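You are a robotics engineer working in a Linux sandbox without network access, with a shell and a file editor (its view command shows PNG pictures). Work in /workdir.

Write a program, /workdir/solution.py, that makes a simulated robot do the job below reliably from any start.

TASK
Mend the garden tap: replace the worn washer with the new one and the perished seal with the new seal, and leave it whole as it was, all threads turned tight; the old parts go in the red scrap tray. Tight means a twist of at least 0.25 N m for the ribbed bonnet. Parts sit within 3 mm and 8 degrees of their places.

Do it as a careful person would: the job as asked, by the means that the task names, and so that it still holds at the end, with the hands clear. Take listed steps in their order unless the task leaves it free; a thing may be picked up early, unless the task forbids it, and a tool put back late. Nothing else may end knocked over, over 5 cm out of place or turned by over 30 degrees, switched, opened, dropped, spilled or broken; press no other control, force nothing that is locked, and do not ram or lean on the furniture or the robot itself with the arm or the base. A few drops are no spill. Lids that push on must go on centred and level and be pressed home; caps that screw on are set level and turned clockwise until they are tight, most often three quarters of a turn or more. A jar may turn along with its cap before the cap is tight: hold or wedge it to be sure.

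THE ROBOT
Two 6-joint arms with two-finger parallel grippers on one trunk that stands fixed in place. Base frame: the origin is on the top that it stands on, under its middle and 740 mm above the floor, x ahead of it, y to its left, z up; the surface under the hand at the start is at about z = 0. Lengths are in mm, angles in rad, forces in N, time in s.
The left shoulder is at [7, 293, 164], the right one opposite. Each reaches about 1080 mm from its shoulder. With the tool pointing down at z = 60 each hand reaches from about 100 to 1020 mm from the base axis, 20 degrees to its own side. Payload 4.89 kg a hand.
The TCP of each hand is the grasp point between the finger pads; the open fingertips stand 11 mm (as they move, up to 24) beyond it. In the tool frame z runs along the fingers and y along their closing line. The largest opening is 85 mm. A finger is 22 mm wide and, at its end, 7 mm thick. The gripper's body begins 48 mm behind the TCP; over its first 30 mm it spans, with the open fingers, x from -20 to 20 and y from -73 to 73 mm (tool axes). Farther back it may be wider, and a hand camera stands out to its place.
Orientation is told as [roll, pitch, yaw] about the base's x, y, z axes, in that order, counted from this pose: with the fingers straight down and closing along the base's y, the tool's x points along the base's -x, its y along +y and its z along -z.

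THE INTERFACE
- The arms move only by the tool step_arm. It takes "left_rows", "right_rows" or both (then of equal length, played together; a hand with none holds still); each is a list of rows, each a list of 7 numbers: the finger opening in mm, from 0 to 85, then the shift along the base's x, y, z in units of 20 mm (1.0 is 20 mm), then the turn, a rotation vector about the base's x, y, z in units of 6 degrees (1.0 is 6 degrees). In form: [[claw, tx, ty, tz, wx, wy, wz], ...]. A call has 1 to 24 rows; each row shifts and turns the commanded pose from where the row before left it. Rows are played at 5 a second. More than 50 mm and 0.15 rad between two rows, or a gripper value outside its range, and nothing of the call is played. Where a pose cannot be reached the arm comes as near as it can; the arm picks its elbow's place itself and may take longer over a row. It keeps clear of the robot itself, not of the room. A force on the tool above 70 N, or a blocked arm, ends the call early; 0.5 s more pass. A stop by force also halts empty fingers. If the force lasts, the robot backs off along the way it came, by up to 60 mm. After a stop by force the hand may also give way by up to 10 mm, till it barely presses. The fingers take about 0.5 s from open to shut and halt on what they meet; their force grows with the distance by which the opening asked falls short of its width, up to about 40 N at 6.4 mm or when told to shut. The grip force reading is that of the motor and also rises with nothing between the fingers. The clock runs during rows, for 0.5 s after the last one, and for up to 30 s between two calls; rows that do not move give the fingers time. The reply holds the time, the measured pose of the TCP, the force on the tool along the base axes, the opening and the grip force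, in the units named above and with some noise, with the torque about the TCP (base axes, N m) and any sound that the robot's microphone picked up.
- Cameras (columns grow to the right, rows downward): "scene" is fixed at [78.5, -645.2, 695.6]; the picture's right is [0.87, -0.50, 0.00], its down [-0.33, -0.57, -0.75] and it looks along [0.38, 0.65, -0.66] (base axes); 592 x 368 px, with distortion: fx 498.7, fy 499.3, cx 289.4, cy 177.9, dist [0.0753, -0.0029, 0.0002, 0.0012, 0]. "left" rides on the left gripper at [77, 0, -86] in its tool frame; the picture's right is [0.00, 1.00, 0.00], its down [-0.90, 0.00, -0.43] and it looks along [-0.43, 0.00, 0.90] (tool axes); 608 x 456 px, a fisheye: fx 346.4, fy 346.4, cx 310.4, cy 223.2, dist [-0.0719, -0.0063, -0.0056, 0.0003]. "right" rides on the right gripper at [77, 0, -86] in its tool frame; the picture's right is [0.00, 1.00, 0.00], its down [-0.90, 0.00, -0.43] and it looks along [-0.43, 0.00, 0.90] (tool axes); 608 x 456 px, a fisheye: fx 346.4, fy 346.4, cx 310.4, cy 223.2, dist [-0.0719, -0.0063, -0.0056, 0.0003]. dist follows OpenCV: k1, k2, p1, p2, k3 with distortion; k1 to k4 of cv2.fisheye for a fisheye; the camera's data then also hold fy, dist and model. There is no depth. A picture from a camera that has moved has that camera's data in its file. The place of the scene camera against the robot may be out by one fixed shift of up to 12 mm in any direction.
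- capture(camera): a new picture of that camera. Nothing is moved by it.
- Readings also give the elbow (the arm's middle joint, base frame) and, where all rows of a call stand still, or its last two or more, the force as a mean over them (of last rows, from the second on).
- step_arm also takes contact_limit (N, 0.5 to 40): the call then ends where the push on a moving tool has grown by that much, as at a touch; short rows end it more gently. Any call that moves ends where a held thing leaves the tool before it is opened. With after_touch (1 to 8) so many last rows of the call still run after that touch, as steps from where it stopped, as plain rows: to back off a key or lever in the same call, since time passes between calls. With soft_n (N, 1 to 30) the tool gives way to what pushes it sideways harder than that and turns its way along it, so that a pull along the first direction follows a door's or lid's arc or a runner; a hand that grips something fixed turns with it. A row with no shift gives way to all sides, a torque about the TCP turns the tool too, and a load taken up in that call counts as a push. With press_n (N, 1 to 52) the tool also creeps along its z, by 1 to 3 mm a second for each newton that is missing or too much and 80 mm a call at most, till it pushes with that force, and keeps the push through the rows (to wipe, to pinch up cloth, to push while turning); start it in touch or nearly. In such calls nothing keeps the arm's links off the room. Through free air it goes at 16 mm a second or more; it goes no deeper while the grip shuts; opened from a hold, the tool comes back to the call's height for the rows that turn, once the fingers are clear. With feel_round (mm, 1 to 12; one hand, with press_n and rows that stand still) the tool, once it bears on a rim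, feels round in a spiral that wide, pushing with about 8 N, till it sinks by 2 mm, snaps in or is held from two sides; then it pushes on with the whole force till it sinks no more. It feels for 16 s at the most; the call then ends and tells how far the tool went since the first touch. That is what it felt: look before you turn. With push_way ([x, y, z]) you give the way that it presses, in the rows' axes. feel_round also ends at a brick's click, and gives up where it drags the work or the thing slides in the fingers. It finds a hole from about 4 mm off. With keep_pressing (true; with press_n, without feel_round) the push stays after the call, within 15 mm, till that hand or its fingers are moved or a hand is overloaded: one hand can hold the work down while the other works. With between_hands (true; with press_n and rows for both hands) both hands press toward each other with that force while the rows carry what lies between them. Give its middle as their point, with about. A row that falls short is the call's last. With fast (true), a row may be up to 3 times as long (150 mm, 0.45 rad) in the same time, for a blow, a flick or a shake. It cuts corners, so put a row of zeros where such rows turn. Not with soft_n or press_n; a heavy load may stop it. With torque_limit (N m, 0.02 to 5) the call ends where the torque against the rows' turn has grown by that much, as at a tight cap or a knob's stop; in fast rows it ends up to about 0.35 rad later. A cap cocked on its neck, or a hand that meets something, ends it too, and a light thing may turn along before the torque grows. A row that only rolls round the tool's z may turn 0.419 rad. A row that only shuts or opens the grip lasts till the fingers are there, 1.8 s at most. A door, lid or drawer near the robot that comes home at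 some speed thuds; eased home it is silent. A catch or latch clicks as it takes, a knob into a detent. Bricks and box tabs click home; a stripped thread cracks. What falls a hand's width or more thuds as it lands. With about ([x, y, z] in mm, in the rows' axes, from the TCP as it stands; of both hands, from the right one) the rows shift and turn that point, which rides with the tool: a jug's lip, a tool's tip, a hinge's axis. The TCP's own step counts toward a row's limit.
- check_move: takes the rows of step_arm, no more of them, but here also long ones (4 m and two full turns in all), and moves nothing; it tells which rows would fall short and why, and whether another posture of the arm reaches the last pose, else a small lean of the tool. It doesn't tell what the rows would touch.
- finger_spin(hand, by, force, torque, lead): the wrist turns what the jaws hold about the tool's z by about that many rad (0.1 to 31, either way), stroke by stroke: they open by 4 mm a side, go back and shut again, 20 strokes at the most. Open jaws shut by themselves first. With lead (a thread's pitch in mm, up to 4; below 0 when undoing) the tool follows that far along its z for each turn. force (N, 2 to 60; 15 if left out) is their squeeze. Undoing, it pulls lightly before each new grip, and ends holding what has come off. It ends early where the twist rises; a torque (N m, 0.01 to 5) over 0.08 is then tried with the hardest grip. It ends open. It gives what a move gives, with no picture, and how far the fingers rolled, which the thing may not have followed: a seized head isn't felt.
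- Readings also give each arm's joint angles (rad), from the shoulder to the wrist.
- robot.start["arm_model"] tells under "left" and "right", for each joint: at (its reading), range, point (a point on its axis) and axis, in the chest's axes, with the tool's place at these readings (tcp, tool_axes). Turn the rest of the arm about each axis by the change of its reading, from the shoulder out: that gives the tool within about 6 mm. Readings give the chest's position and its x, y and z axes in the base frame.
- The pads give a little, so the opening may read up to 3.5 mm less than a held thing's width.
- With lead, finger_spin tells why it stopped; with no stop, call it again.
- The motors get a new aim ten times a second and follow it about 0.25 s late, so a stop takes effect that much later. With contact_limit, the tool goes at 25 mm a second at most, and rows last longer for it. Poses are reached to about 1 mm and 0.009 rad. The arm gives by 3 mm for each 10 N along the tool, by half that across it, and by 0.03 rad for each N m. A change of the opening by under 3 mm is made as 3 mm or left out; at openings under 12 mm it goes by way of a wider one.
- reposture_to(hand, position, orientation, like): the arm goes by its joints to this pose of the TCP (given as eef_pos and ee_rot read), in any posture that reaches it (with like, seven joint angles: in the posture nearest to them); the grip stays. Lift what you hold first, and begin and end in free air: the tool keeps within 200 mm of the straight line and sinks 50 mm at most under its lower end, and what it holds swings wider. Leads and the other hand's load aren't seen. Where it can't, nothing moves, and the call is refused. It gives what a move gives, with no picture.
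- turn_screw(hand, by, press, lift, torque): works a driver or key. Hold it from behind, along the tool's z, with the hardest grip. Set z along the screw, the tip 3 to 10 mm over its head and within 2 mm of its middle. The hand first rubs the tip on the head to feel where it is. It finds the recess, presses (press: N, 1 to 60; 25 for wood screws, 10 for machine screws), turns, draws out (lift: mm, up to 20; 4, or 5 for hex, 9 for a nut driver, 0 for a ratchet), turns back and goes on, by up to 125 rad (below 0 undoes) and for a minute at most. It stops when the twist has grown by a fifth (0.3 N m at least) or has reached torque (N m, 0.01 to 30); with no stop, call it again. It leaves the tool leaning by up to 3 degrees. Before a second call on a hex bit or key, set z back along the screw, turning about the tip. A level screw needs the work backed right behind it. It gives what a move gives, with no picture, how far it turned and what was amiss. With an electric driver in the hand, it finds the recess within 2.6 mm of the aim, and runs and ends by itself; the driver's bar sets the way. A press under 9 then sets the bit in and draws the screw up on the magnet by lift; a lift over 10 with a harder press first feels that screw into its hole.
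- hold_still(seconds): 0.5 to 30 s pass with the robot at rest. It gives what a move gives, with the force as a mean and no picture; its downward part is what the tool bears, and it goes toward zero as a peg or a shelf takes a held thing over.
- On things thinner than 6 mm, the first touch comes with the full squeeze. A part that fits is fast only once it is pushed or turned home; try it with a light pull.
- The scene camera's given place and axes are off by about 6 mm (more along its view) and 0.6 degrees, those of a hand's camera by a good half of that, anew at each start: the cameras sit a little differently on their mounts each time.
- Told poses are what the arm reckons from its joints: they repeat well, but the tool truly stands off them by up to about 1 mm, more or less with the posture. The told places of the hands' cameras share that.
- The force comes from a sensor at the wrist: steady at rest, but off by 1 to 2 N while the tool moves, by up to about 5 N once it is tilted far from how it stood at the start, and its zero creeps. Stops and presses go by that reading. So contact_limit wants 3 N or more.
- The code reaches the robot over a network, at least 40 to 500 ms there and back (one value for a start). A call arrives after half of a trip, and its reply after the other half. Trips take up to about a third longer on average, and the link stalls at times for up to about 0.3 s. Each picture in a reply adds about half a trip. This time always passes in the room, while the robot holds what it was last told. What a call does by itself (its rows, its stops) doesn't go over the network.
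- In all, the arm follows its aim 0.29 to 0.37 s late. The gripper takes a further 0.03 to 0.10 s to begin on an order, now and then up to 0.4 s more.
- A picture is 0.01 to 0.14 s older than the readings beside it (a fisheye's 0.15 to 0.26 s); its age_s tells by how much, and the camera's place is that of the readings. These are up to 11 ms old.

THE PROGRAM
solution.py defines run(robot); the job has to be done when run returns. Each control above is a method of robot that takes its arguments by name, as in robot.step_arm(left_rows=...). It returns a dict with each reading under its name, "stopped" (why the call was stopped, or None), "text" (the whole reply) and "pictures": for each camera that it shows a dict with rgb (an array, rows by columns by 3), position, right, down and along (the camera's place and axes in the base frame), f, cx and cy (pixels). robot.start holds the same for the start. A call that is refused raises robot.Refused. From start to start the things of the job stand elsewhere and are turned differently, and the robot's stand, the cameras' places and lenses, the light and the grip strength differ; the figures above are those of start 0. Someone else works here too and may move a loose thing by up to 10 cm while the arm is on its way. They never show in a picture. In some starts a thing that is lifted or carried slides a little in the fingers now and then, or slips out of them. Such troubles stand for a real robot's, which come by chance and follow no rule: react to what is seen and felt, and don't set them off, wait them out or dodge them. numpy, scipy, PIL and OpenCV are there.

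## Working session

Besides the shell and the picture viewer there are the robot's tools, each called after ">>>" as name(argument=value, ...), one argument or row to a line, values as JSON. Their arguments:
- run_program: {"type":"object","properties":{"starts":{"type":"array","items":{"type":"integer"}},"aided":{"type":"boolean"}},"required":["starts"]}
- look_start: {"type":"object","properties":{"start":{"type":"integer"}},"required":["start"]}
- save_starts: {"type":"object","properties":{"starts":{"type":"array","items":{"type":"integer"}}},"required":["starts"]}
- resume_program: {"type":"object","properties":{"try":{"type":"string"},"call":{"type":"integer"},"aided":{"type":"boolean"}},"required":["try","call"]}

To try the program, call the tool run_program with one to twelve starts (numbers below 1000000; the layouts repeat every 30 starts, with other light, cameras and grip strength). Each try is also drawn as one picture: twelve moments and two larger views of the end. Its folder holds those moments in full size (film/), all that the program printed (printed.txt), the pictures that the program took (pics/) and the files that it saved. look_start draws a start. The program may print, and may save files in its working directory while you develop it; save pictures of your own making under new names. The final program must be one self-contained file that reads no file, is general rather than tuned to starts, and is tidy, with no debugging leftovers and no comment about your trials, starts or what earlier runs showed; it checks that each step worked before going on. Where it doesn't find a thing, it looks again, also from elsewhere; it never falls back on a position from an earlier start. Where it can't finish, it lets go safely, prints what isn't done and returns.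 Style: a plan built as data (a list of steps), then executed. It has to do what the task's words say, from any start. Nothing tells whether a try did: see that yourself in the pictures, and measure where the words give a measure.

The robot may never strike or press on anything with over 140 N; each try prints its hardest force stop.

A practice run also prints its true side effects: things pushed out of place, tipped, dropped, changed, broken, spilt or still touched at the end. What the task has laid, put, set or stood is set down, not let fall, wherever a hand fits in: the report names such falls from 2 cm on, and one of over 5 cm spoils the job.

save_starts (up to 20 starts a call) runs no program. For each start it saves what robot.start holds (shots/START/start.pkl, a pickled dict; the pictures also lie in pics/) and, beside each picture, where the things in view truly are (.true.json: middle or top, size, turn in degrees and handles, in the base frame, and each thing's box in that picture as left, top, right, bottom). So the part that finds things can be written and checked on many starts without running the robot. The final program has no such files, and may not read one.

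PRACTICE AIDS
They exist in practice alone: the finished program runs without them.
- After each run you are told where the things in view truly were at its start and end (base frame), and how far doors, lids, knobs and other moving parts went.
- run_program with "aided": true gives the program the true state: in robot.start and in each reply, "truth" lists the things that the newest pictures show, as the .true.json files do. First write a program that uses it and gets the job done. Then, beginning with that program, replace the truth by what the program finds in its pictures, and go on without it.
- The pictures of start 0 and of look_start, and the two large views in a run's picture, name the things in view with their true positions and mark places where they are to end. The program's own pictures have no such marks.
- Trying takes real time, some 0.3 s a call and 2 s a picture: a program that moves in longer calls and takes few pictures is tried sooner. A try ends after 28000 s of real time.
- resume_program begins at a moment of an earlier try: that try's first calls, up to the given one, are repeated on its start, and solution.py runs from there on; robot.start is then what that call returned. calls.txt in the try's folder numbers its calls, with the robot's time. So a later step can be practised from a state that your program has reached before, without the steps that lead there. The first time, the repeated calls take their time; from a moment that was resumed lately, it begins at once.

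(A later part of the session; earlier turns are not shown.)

View /workdir/v/m0.png

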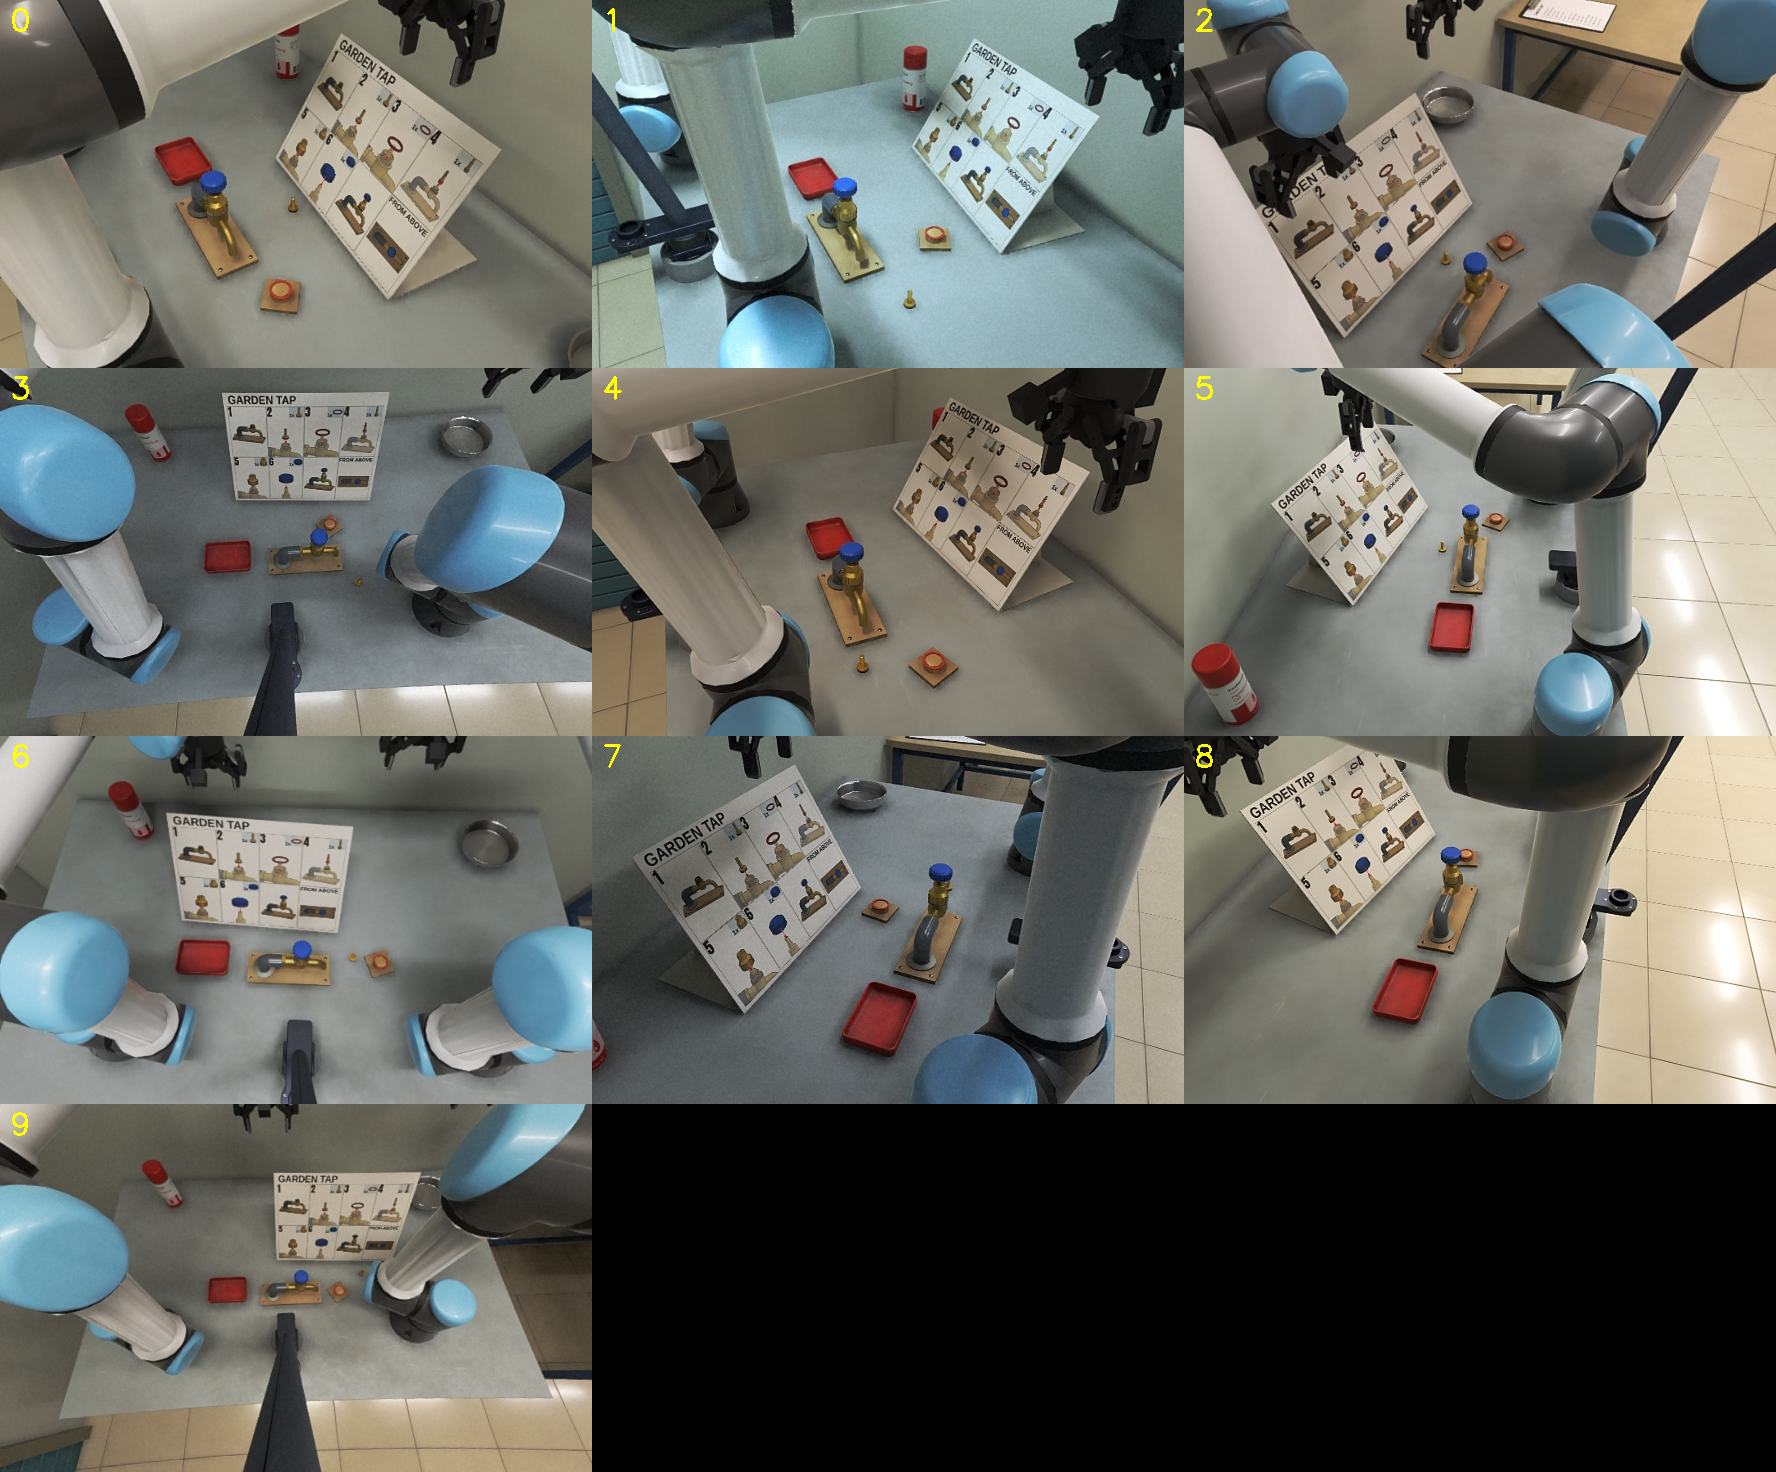

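View /workdir/v/m1.png

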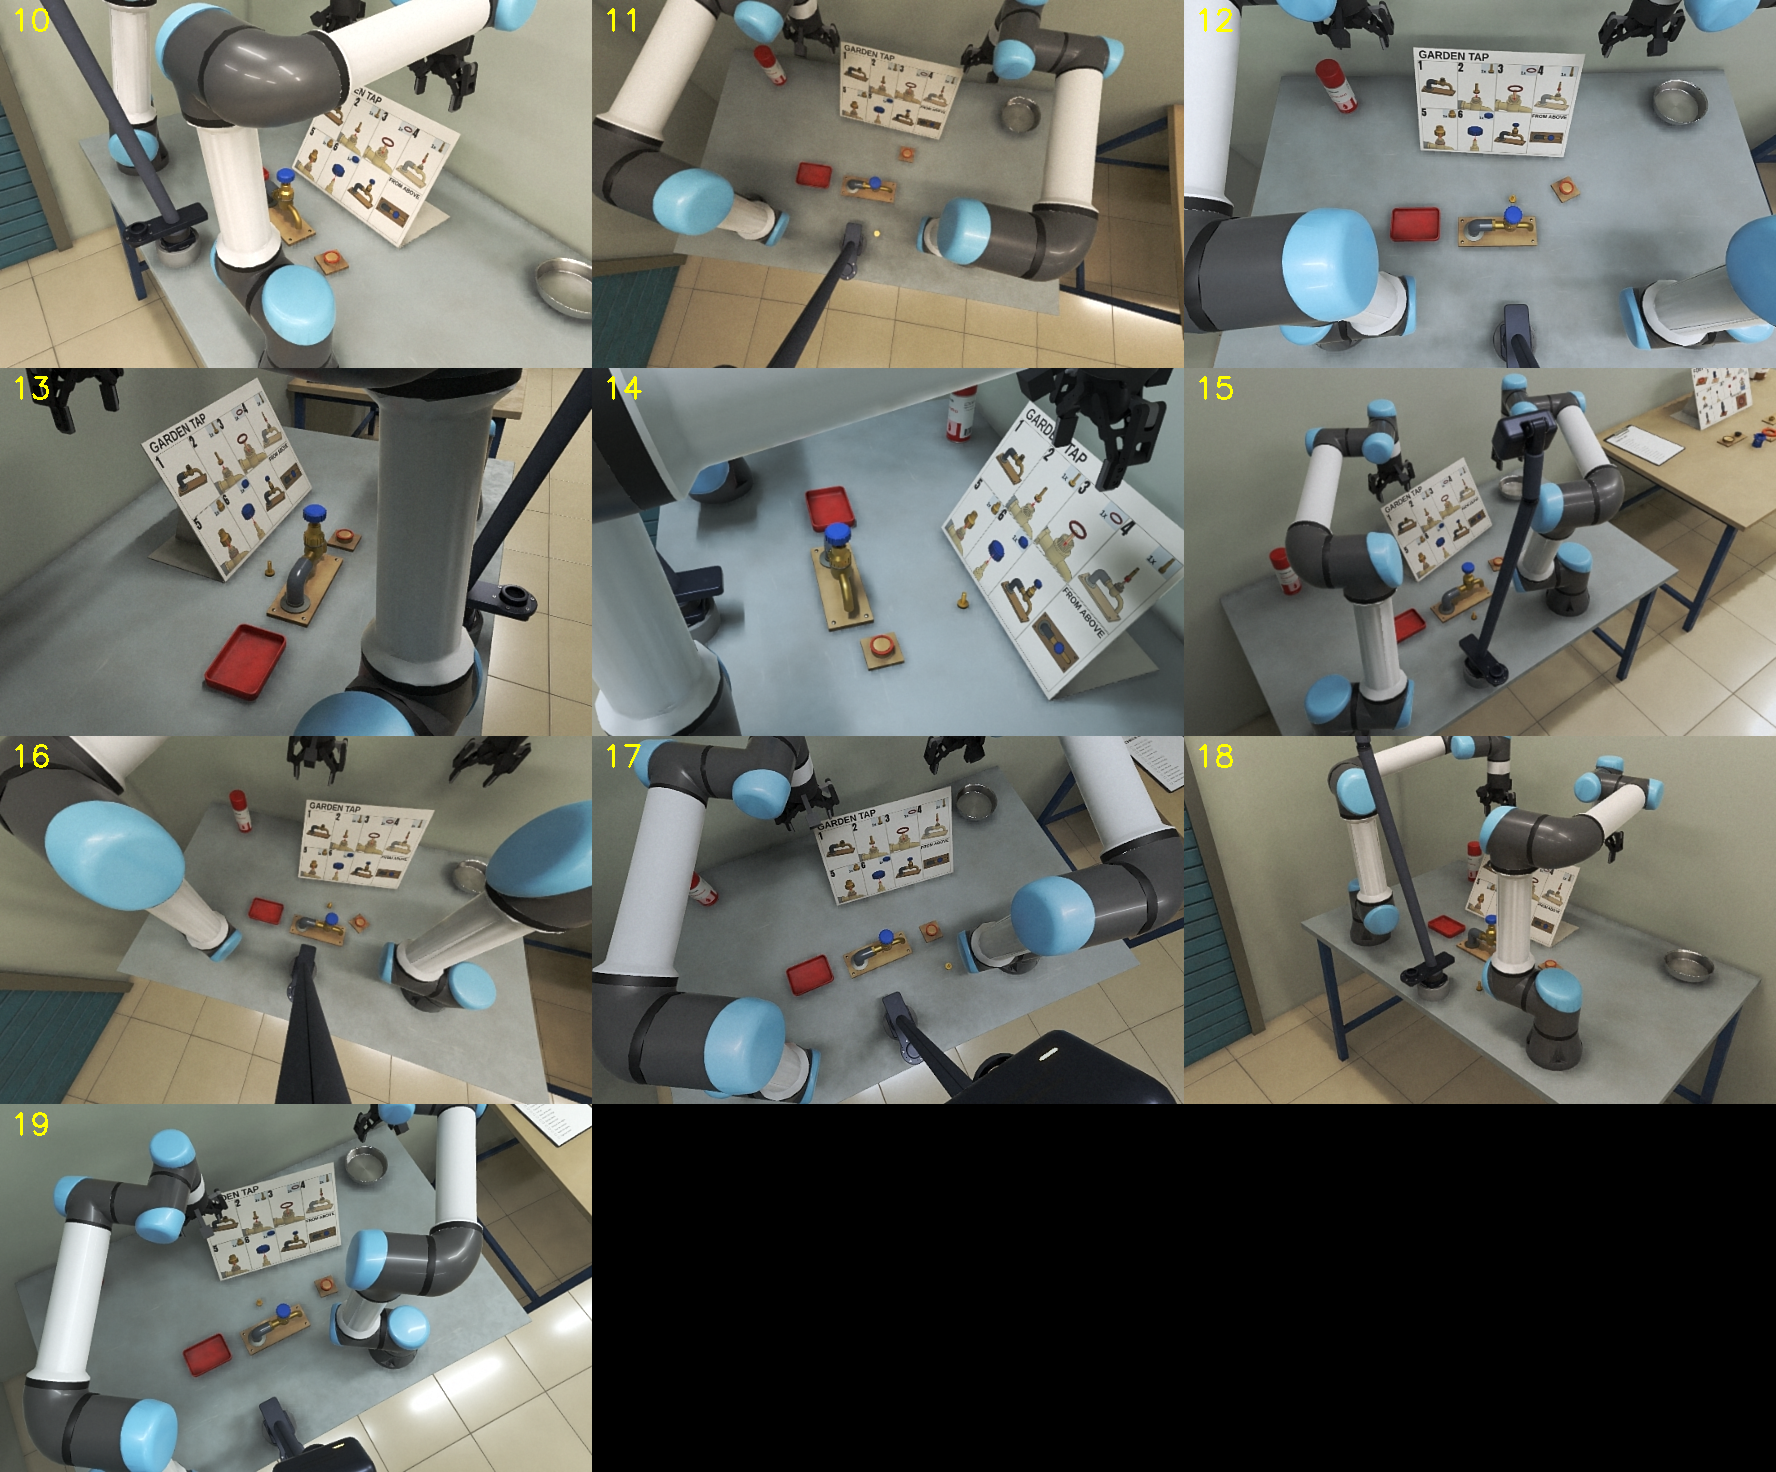

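View /workdir/v/m2.png

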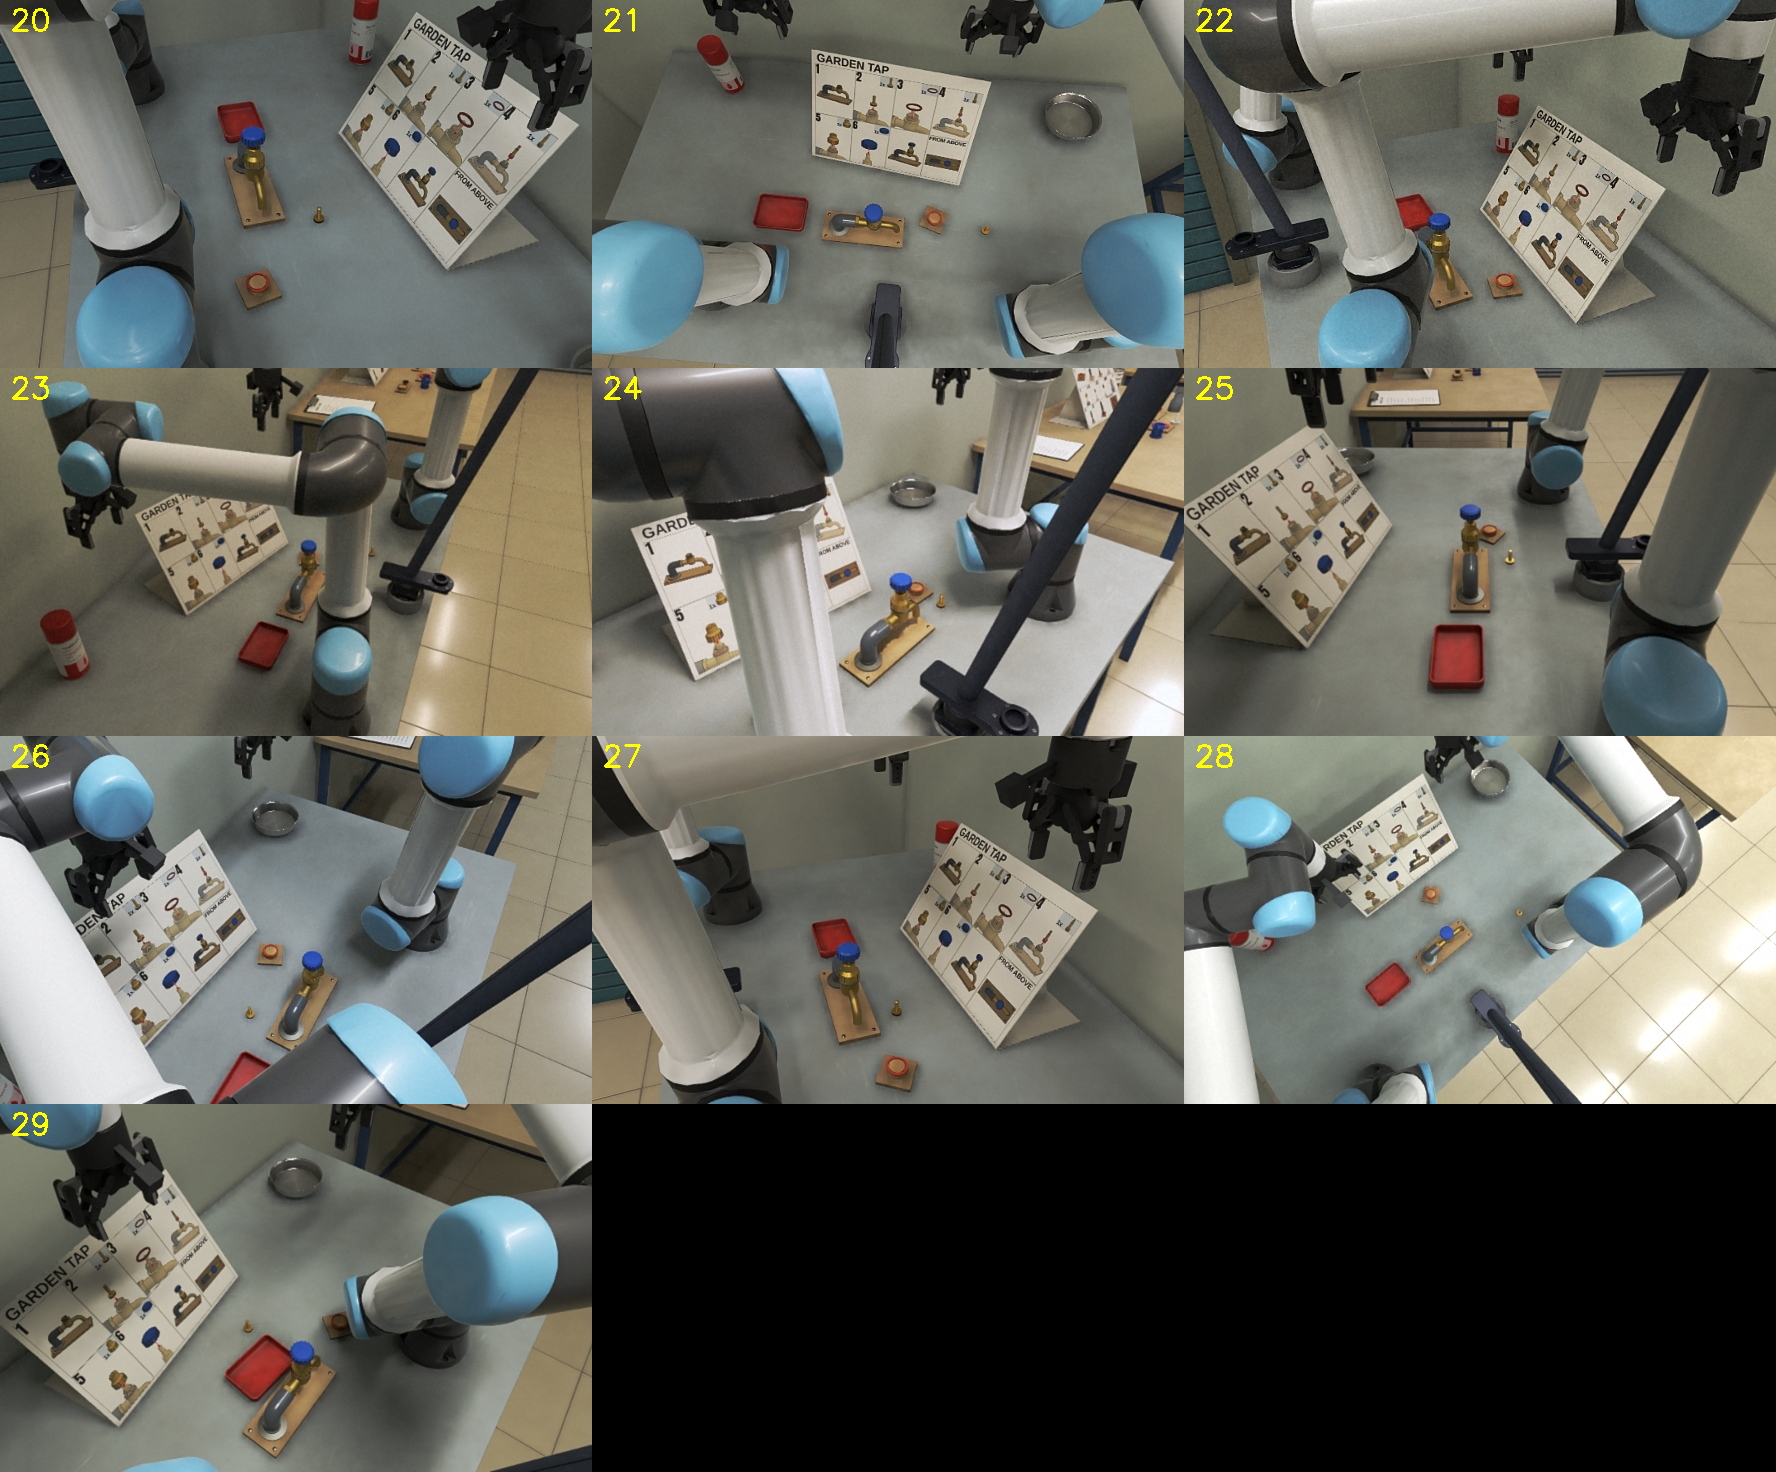

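```bash
cd /workdir; mkdir -p dev; cat > dev/base.py <<'EOF'
import numpy as np, cv2, pickle, os, time
from scipy.spatial.transform import Rotation as Rot
R0=np.diag([-1.,1.,-1.])
def rpy(r,p,y): return Rot.from_euler('xyz',[r,p,y])
class Arm:
    def __init__(s,robot,side):
        s.r=robot; s.side=side; s.upd(robot.start); s.claw=85 if s.width>80 else 0
        s.cp=s.pos.copy(); s.cr=s.rot
    def upd(s,d):
        s.last=d; s.pos=np.array(d[s.side+'_eef_pos']); s.rot=Rot.from_euler('xyz',d[s.side+'_ee_rot'])
        s.width=d[s.side+'_width']; s.force=np.array(d[s.side+'_wrist_force']); s.torque=np.array(d[s.side+'_torque'])
    def log(s,tag=''):
        d=s.last
        print(tag,s.side,'t',d['time'],'pos',s.pos,'rot',d[s.side+'_ee_rot'],'F',s.force,'T',s.torque,'w',s.width,'gf',d[s.side+'_finger_force'],'stop',d['stopped'],'J',d[s.side+'_joint angles'])
        ex=[l for l in d['text'].split('\n') if not l.startswith(('left_','right_','time','chest'))]
        if ex: print('     ',ex)
    def rows(s,rows,tag='',**k):
        d=s.r.step_arm(**{s.side+'_rows':[[float(x) for x in r] for r in rows]},**k); s.upd(d); s.log(tag); return d
    def go(s,p=None,rot=None,claw=None,step=30,astep=0.13,tag='go',extra=0,**k):
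        if claw is not None: s.claw=claw
        p=s.cp if p is None else np.array(p,float); rot=s.cr if rot is None else rot
        dp=p-s.cp; dr=(rot*s.cr.inv()).as_rotvec()
        n=max(1,int(np.ceil(max(np.linalg.norm(dp)/step,np.linalg.norm(dr)/astep))))
        rows=[[s.claw,*(dp/n/20),*(dr/n/np.radians(6))]]*n+[[s.claw,0,0,0,0,0,0]]*extra
        while rows:
            d=s.rows(rows[:24],tag,**k); rows=rows[24:]
            if d['stopped']: 
                s.sync(); return d
        s.cp=p; s.cr=rot
        return d
    def sync(s): s.cp=s.pos.copy(); s.cr=s.rot
    def grip(s,w,n=3,tag='grip'):
        s.claw=w; return s.rows([[w,0,0,0,0,0,0]]*n,tag)
    def shot(s,name,cam=None):
        cam=cam or s.side
        d=s.r.capture(camera=cam); p=d['pictures'][cam]
        pickle.dump({'pic':p,'truth':d.get('truth'),'pos':s.pos,'rot':s.rot.as_matrix(),'width':s.width},open(name+'.pkl','wb'))
        cv2.imwrite(name+'.png',p['rgb'][...,::-1]); return p
def truth(d): return {t['name']:t for t in d.get('truth',[])}
EOF
cat > dev/e1.py <<'EOF'
def run(robot):
    print(os.getcwd(), os.listdir('.'), os.path.exists('/workdir/dev'))
    A=Arm(robot,'right'); L=Arm(robot,'left')
    L.go([400,350,400])
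    A.go([400,-97,300],rpy(0,-0.35,0)); A.shot('leaf0')
    A.go([430,0,240],rpy(0,-0.35,0)); A.shot('leaf1')
    A.go([430,-190,240],rpy(0,-0.35,0)); A.shot('leaf2')
    A.go([380,-190,170],rpy(0,-0.35,0)); A.shot('leaf3')
    A.go([380,-100,220],rpy(0,-0.35,0))
    A.go([380,20,170],rpy(0,-0.35,0)); A.shot('leaf4')
    A.go([330,-50,300],rpy(0,0,0)); A.shot('a0')
    A.go([268,-50,300],rpy(0,0,0)); A.shot('a1')
    A.go([268,-50,200],rpy(0,0,0)); A.shot('a2')
    A.go([220,-50,200],rpy(0,-0.5,0)); A.shot('a3')
    A.go([230,-50,140],rpy(0,-0.7,0)); A.shot('a4')
    A.go([220,-50,220],rpy(0,-0.5,0))
    A.go([307,-209,220],rpy(0,0,0)); A.shot('s0')
    A.go([307,-209,60],rpy(0,0,0)); A.shot('s1')
    A.go([290,-209,50],rpy(0,-0.6,0)); A.shot('s2')
    A.go([307,-209,220],rpy(0,0,0))
    A.go([427,-39,220],rpy(0,0,0))
    A.go([427,-39,70],rpy(0,0,0)); A.shot('w0')
    A.go([427,-39,250],rpy(0,0,0))
EOF
cat dev/base.py dev/e1.py > solution.py
```

```text
(no output)
```

>>> run_program(
  starts=[0],
  aided=true,
)

```text
start 0: the program ran to its end; ended at 50 s after 34 calls; force stops 0; side effects: none; picture: runs/003_start0/film.png
truly, at the start (base frame, mm): new washer middle [427.0, -39.0, 16.0], turned 81.0 degrees; new seal middle [307.0, -209.0, 21.0], turned -127.0 degrees; ribbed bonnet middle [268.0, -50.0, 110.0], turned -90.0 degrees; blue handwheel middle [268.0, -50.0, 152.0], turned -90.0 degrees; perished seal middle [268.0, -50.0, 90.0], turned -90.0 degrees; tap scrap top [288.0, 200.0, 4.0], turned -90.0 degrees; garden tap leaflet middle [560.0, -97.0, 133.0], turned -92.0 degrees; red scrap tray middle [288.0, 200.0, 11.0], turned -90.0 degrees; single bobbin block middle [307.0, -209.0, 11.0], turned -127.0 degrees
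truly, at the end (base frame, mm): new washer middle [427.0, -39.0, 16.0], turned 81.0 degrees; new seal middle [307.0, -209.0, 21.0], turned -127.0 degrees; ribbed bonnet middle [268.0, -50.0, 110.0], turned -90.0 degrees; blue handwheel middle [268.0, -50.0, 152.0], turned -90.0 degrees; perished seal middle [268.0, -50.0, 90.0], turned -90.0 degrees; tap scrap top [288.0, 200.0, 4.0], turned -90.0 degrees; garden tap leaflet middle [560.0, -97.0, 133.0], turned -92.0 degrees; single bobbin block middle [307.0, -209.0, 11.0], turned -127.0 degrees; red scrap tray middle [288.0, 200.0, 11.0], turned -90.0 degrees; lid middle [678.0, 430.0, 153.0], turned -90.0 degrees; penetrating oil can middle [678.0, 430.0, 81.0], turned -90.0 degrees
 about the tool's z of: [1.92, -4.014]"]
go right t 29.7 pos [229.6 -49.5 140.8] rot [0.0, -0.698, -0.003] F [-0.4  2.   0.2] T [-0.23 -0.04 -0.14] w 85.0 gf 0.1 stop None J [1.164, -0.019, 0.0, 2.438, 2.738, 2.203, 1.061]
      ["right joints allow a turn about the tool's z of: [1.92, -4.014]"]
go right t 31.9 pos [219.6 -50.2 220.7] rot [0.005, -0.499, -0.003] F [-0.1  0.9 -0.9] T [-0.12 -0.08 -0.03] w 85.0 gf 0.0 stop None J [1.084, -0.248, 0.0, 2.262, 2.267, 2.005, 1.028]
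      ["right joints allow a turn about the tool's z of: [1.92, -4.014]"]
go right t 34.4 pos [ 306.7 -208.3  220.7] rot [0.002, 0.0, 0.005] F [ 0.5  0.3 -0.8] T [-0.04  0.07  0.01] w 85.0 gf 0.2 stop None J [0.283, -0.457, 0.0, 2.241, 1.784, 1.569, 0.278]
      ["right joints allow a turn about the tool's z of: [2.618, -3.316]"]
go right t 37.2 pos [ 306.7 -208.8   60.3] rot [0.0, 0.0, 0.004] F [-0.6 -0.1 -0.6] T [ 0.02 -0.1   0.03] w 85.0 gf 0.1 stop None J [0.283, -0.188, 0.0, 2.55, 2.363, 1.571, 0.279]
      ["right joints allow a turn about the tool's z of: [2.618, -3.316]"]
go right t 39.7 pos [ 296.2 -208.6   54.1] rot [-0.002, -0.384, -0.003] F [ 0.   0.3 -0.4] T [-0.05 -0.02  0.  ] w 85.0 gf 0.1 stop None J [0.421, -0.169, 0.0, 2.784, 2.967, 1.726, 0.396]
      ["right hand out of reach, approached as far as the arm can: row 4 (row 4: the arm would meet the robot's body; short by 3.0 mm and 0.105 rad)", "right joints allow a turn about the tool's z of: [2.618, -3.316]"]
go right t 42.5 pos [ 312.3 -208.6  224.1] rot [0.0, 0.216, -0.004] F [-0.8 -0.8 -1.2] T [ 0.1  -0.05 -0.03] w 85.0 gf 0.0 stop None J [0.236, -0.323, 0.0, 2.114, 1.58, 1.518, 0.234]
      ["right joints allow a turn about the tool's z of: [2.793, -3.142]"]
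go right t 45.0 pos [432.4 -38.3 223.5] rot [-0.002, 0.22, -0.004] F [-0.1 -0.4 -1. ] T [ 0.06  0.02 -0.01] w 85.0 gf 0.1 stop None J [0.496, 0.187, 0.0, 1.648, 1.641, 1.468, 0.489]
      ["right joints allow a turn about the tool's z of: [2.443, -3.491]"]
go right t 47.0 pos [432.8 -39.   73.7] rot [0.0, 0.22, -0.004] F [-0.2  0.3 -0.9] T [-0.04  0.02  0.02] w 85.0 gf 0.1 stop None J [0.494, 0.344, 0.0, 1.869, 2.018, 1.466, 0.487]
      ["right joints allow a turn about the tool's z of: [2.443, -3.491]"]
go right t 49.9 pos [432.5 -39.1 254.2] rot [0.002, 0.218, -0.004] F [ 0.  -0.4 -1. ] T [ 0.06  0.04 -0.02] w 85.0 gf 0.1 stop None J [0.494, 0.169, 0.0, 1.59, 1.567, 1.466, 0.487]
      ["right joints allow a turn about the tool's z of: [2.443, -3.491]"]
```

```bash
cd /workdir; ls runs/003_start0 runs/003_start0/*/; head -8 runs/003_start0/printed.txt; head -20 runs/003_start0/calls.txt
```

```text
runs/003_start0:
a0.pkl
a0.png
a1.pkl
a1.png
a2.pkl
a2.png
a3.pkl
a3.png
a4.pkl
a4.png
calls.txt
film
film.png
leaf0.pkl
leaf0.png
leaf1.pkl
leaf1.png
leaf2.pkl
leaf2.png
leaf3.pkl
leaf3.png
leaf4.pkl
leaf4.png
pics
printed.txt
s0.pkl
s0.png
s1.pkl
s1.png
s2.pkl
s2.png
solution.py
w0.pkl
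w0.png

runs/003_start0/film/:
00_0s.png
01_5s.png
02_11s.png
03_11s.png
04_17s.png
05_23s.png
06_28s.png
07_34s.png
08_40s.png
09_40s.png
10_45s.png
11_50s.png

runs/003_start0/pics/:
000_left.json
000_left.png
000_right.json
000_right.png
000_scene.json
000_scene.png
004_right.json
004_right.png
006_right.json
006_right.png
009_right.json
009_right.png
011_right.json
011_right.png
015_right.json
015_right.png
017_right.json
017_right.png
020_right.json
020_right.png
022_right.json
022_right.png
024_right.json
024_right.png
027_right.json
027_right.png
031_right.json
031_right.png
033_right.json
033_right.png
036_right.json
036_right.png
041_right.json
041_right.png
/workdir/runs/003_start0 ['.link', 'solution.py', 'printed.txt', 'pics'] True
go left t 2.7 pos [400.1 350.5 399.8] rot [-0.002, -0.002, 0.0] F [ 0.6  0.  -0.3] T [0.   0.07 0.  ] w 85.0 gf 0.1 stop None J [-0.195, -0.393, 0.0, 1.745, 1.353, 1.569, -0.195]
      ["left joints allow a turn about the tool's z of: [2.793, -3.142]"]
go right t 5.1 pos [400.1 -96.5 300.4] rot [0.002, -0.349, -0.005] F [ 0.4  0.4 -0.3] T [-0.07  0.04  0.01] w 85.0 gf 0.1 stop None J [0.569, -0.209, 0.0, 1.988, 2.077, 1.756, 0.546]
      ["right joints allow a turn about the tool's z of: [2.443, -3.491]"]
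go right t 7.6 pos [4.302e+02 3.000e-01 2.402e+02] rot [0.0, -0.347, -0.005] F [ 0.6  0.8 -0.1] T [-0.12  0.06 -0.01] w 85.0 gf 0.1 stop None J [0.705, 0.075, 0.0, 1.88, 2.222, 1.794, 0.679]
      ["right joints allow a turn about the tool's z of: [2.269, -3.665]"]
go right t 10.7 pos [ 430.1 -189.8  239.5] rot [0.005, -0.347, -0.005] F [ 0.   0.9 -0.5] T [-0.14 -0.01 -0.02] w 85.0 gf 0.0 stop None J [0.3, -0.283, 0.0, 2.213, 2.264, 1.669, 0.29]
1 2.7 s step_arm
2 5.1 s step_arm
3 5.5 s capture
4 7.6 s step_arm
5 8.0 s capture
6 10.7 s step_arm
7 11.0 s capture
8 12.9 s step_arm
9 13.3 s capture
10 15.4 s step_arm
11 17.4 s step_arm
12 17.8 s capture
13 20.3 s step_arm
14 20.7 s capture
15 22.6 s step_arm
16 22.9 s capture
17 25.0 s step_arm
18 25.4 s capture
19 27.4 s step_arm
20 27.8 s capture
```

```bash
cd /workdir; cat > dev/mont.py <<'EOF'
import sys,cv2,numpy as np
# usage: mont.py out cols scale rot files...
out,cols,sc,rot=sys.argv[1],int(sys.argv[2]),float(sys.argv[3]),int(sys.argv[4])
ims=[]
for f in sys.argv[5:]:
    im=cv2.imread(f)
    if im is None: print('missing',f); continue
    if rot: im=im[::-1,::-1].copy()
    im=cv2.resize(im,None,fx=sc,fy=sc,interpolation=cv2.INTER_CUBIC if sc>1 else cv2.INTER_AREA)
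    cv2.putText(im,f.split('/')[-1][:-4],(5,18),0,0.6,(0,255,255),2); ims.append(im)
H=max(i.shape[0] for i in ims);W=max(i.shape[1] for i in ims)
ims=[cv2.copyMakeBorder(i,0,H-i.shape[0],0,W-i.shape[1],0) for i in ims]
while len(ims)%cols: ims.append(np.zeros_like(ims[0]))
cv2.imwrite(out,np.vstack([np.hstack(ims[i:i+cols]) for i in range(0,len(ims),cols)]))
EOF
R=runs/003_start0; python3 dev/mont.py v/a.png 2 1.4 1 $R/leaf{1,2,4,3}.png;  python3 dev/mont.py v/b.png 3 1 1 $R/a{0,1,2,3,4}.png $R/s{0,1,2}.png $R/w0.png
```

```text
(no output)
```

View /workdir/v/a.png

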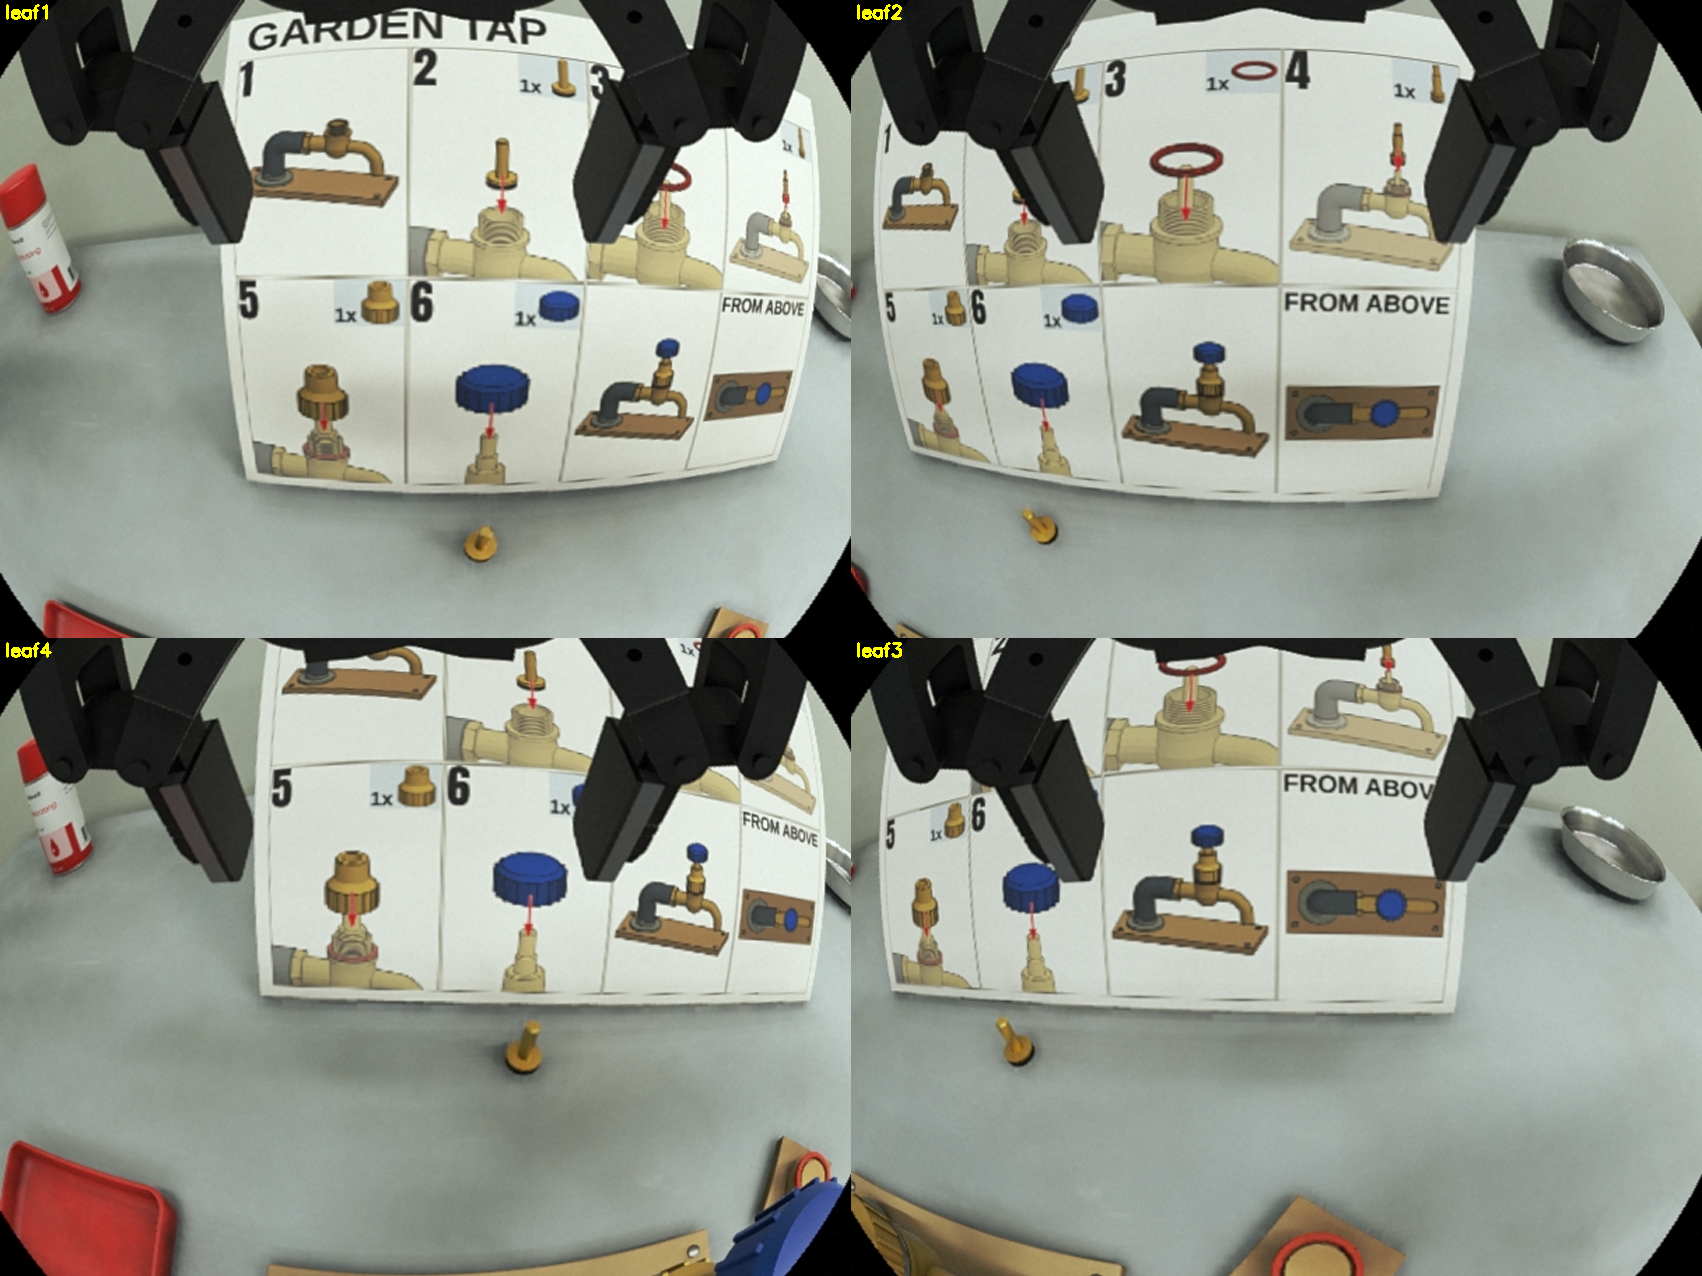

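View /workdir/v/b.png

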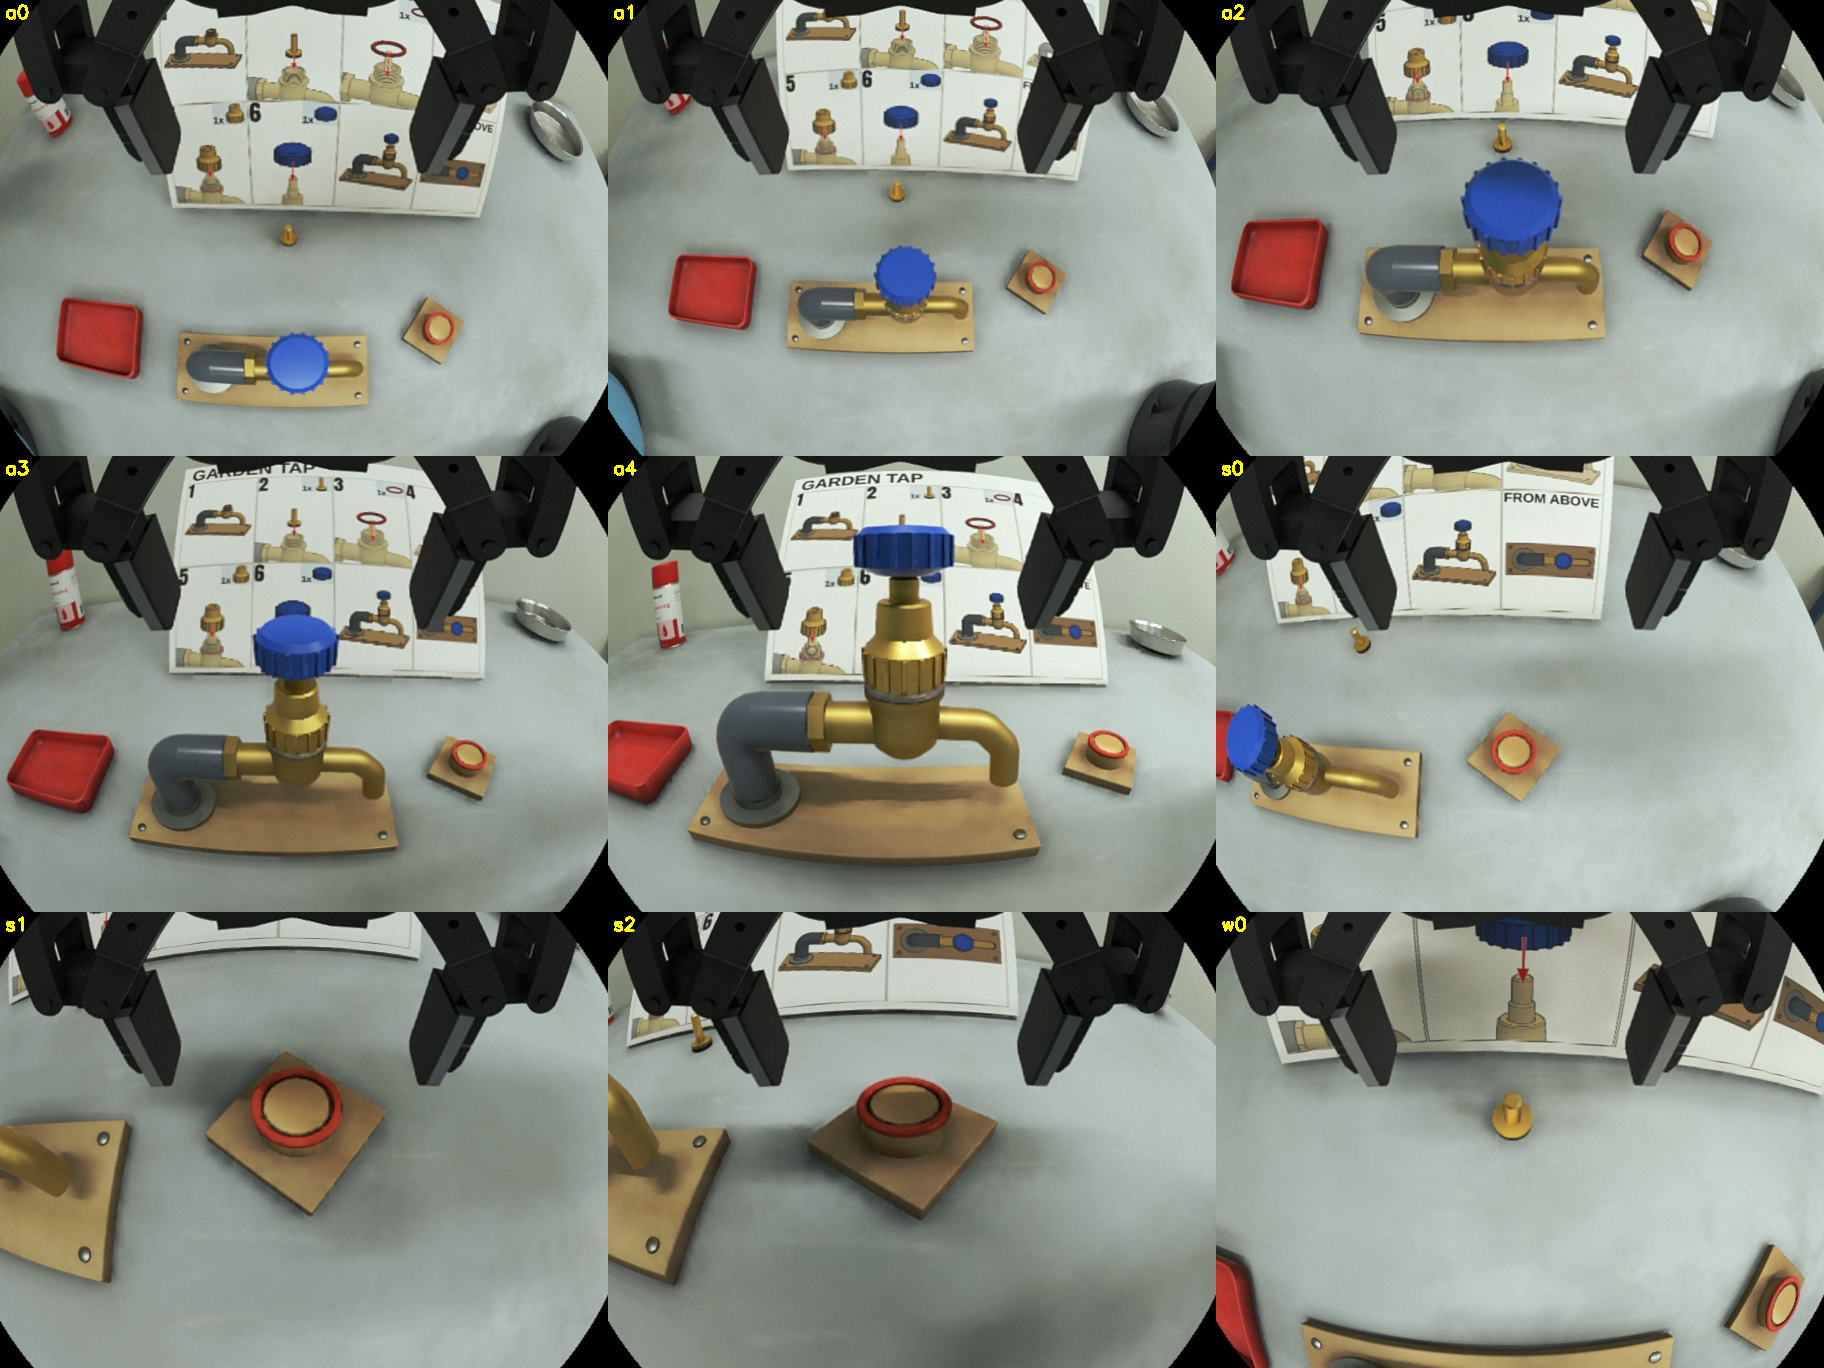

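```bash
cd /workdir; sed -i "s/ex=\[l for l in d\['text'\].split('\\\\n') if not l.startswith(('left_','right_','time','chest'))\]/ex=[l for l in d['text'].split('\\\\n') if not l.startswith(('left_','right_','time','chest')) and 'allow a turn' not in l]/" dev/base.py; sed -i "s/^R0=/np.set_printoptions(suppress=True,precision=3,linewidth=200)\nR0=/" dev/base.py; sed -i "s/,'J',d\[s.side+'_joint angles'\])/)/" dev/base.py; grep -n "ex=" dev/base.py
cat > dev/e2.py <<'EOF'
def run(robot):
    A=Arm(robot,'right'); L=Arm(robot,'left')
    L.go([400,350,400])
    A.go([380,-330,380])
    A.go([380,-330,35])
    for w in (85,60,45,38,20,8,0):
        A.grip(w,4)
        A.go([380,-330,5],step=2,contact_limit=3,tag=f'touch{w}')
        A.sync(); A.go([380,-330,32],rpy(0,0,0))
        A.shot(f'f{w}')
    A.go([380,-330,220],claw=60)
    A.go([268,-50,220]); 
    A.go([268,-50,163]); A.shot('h0')
    A.grip(0,5); A.shot('h1')
    for i in range(12):
        A.go(A.cp+[0,0,2],extra=2,tag='pull')
    A.shot('h2')
    A.go(A.cp+[0,0,30]); A.shot('h3'); A.shot('h3s','scene')
    print(truth(A.r.capture(camera='scene')))
EOF
cat dev/base.py dev/e2.py > solution.py
```

```text
16:        ex=[l for l in d['text'].split('\n') if not l.startswith(('left_','right_','time','chest')) and 'allow a turn' not in l]
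```

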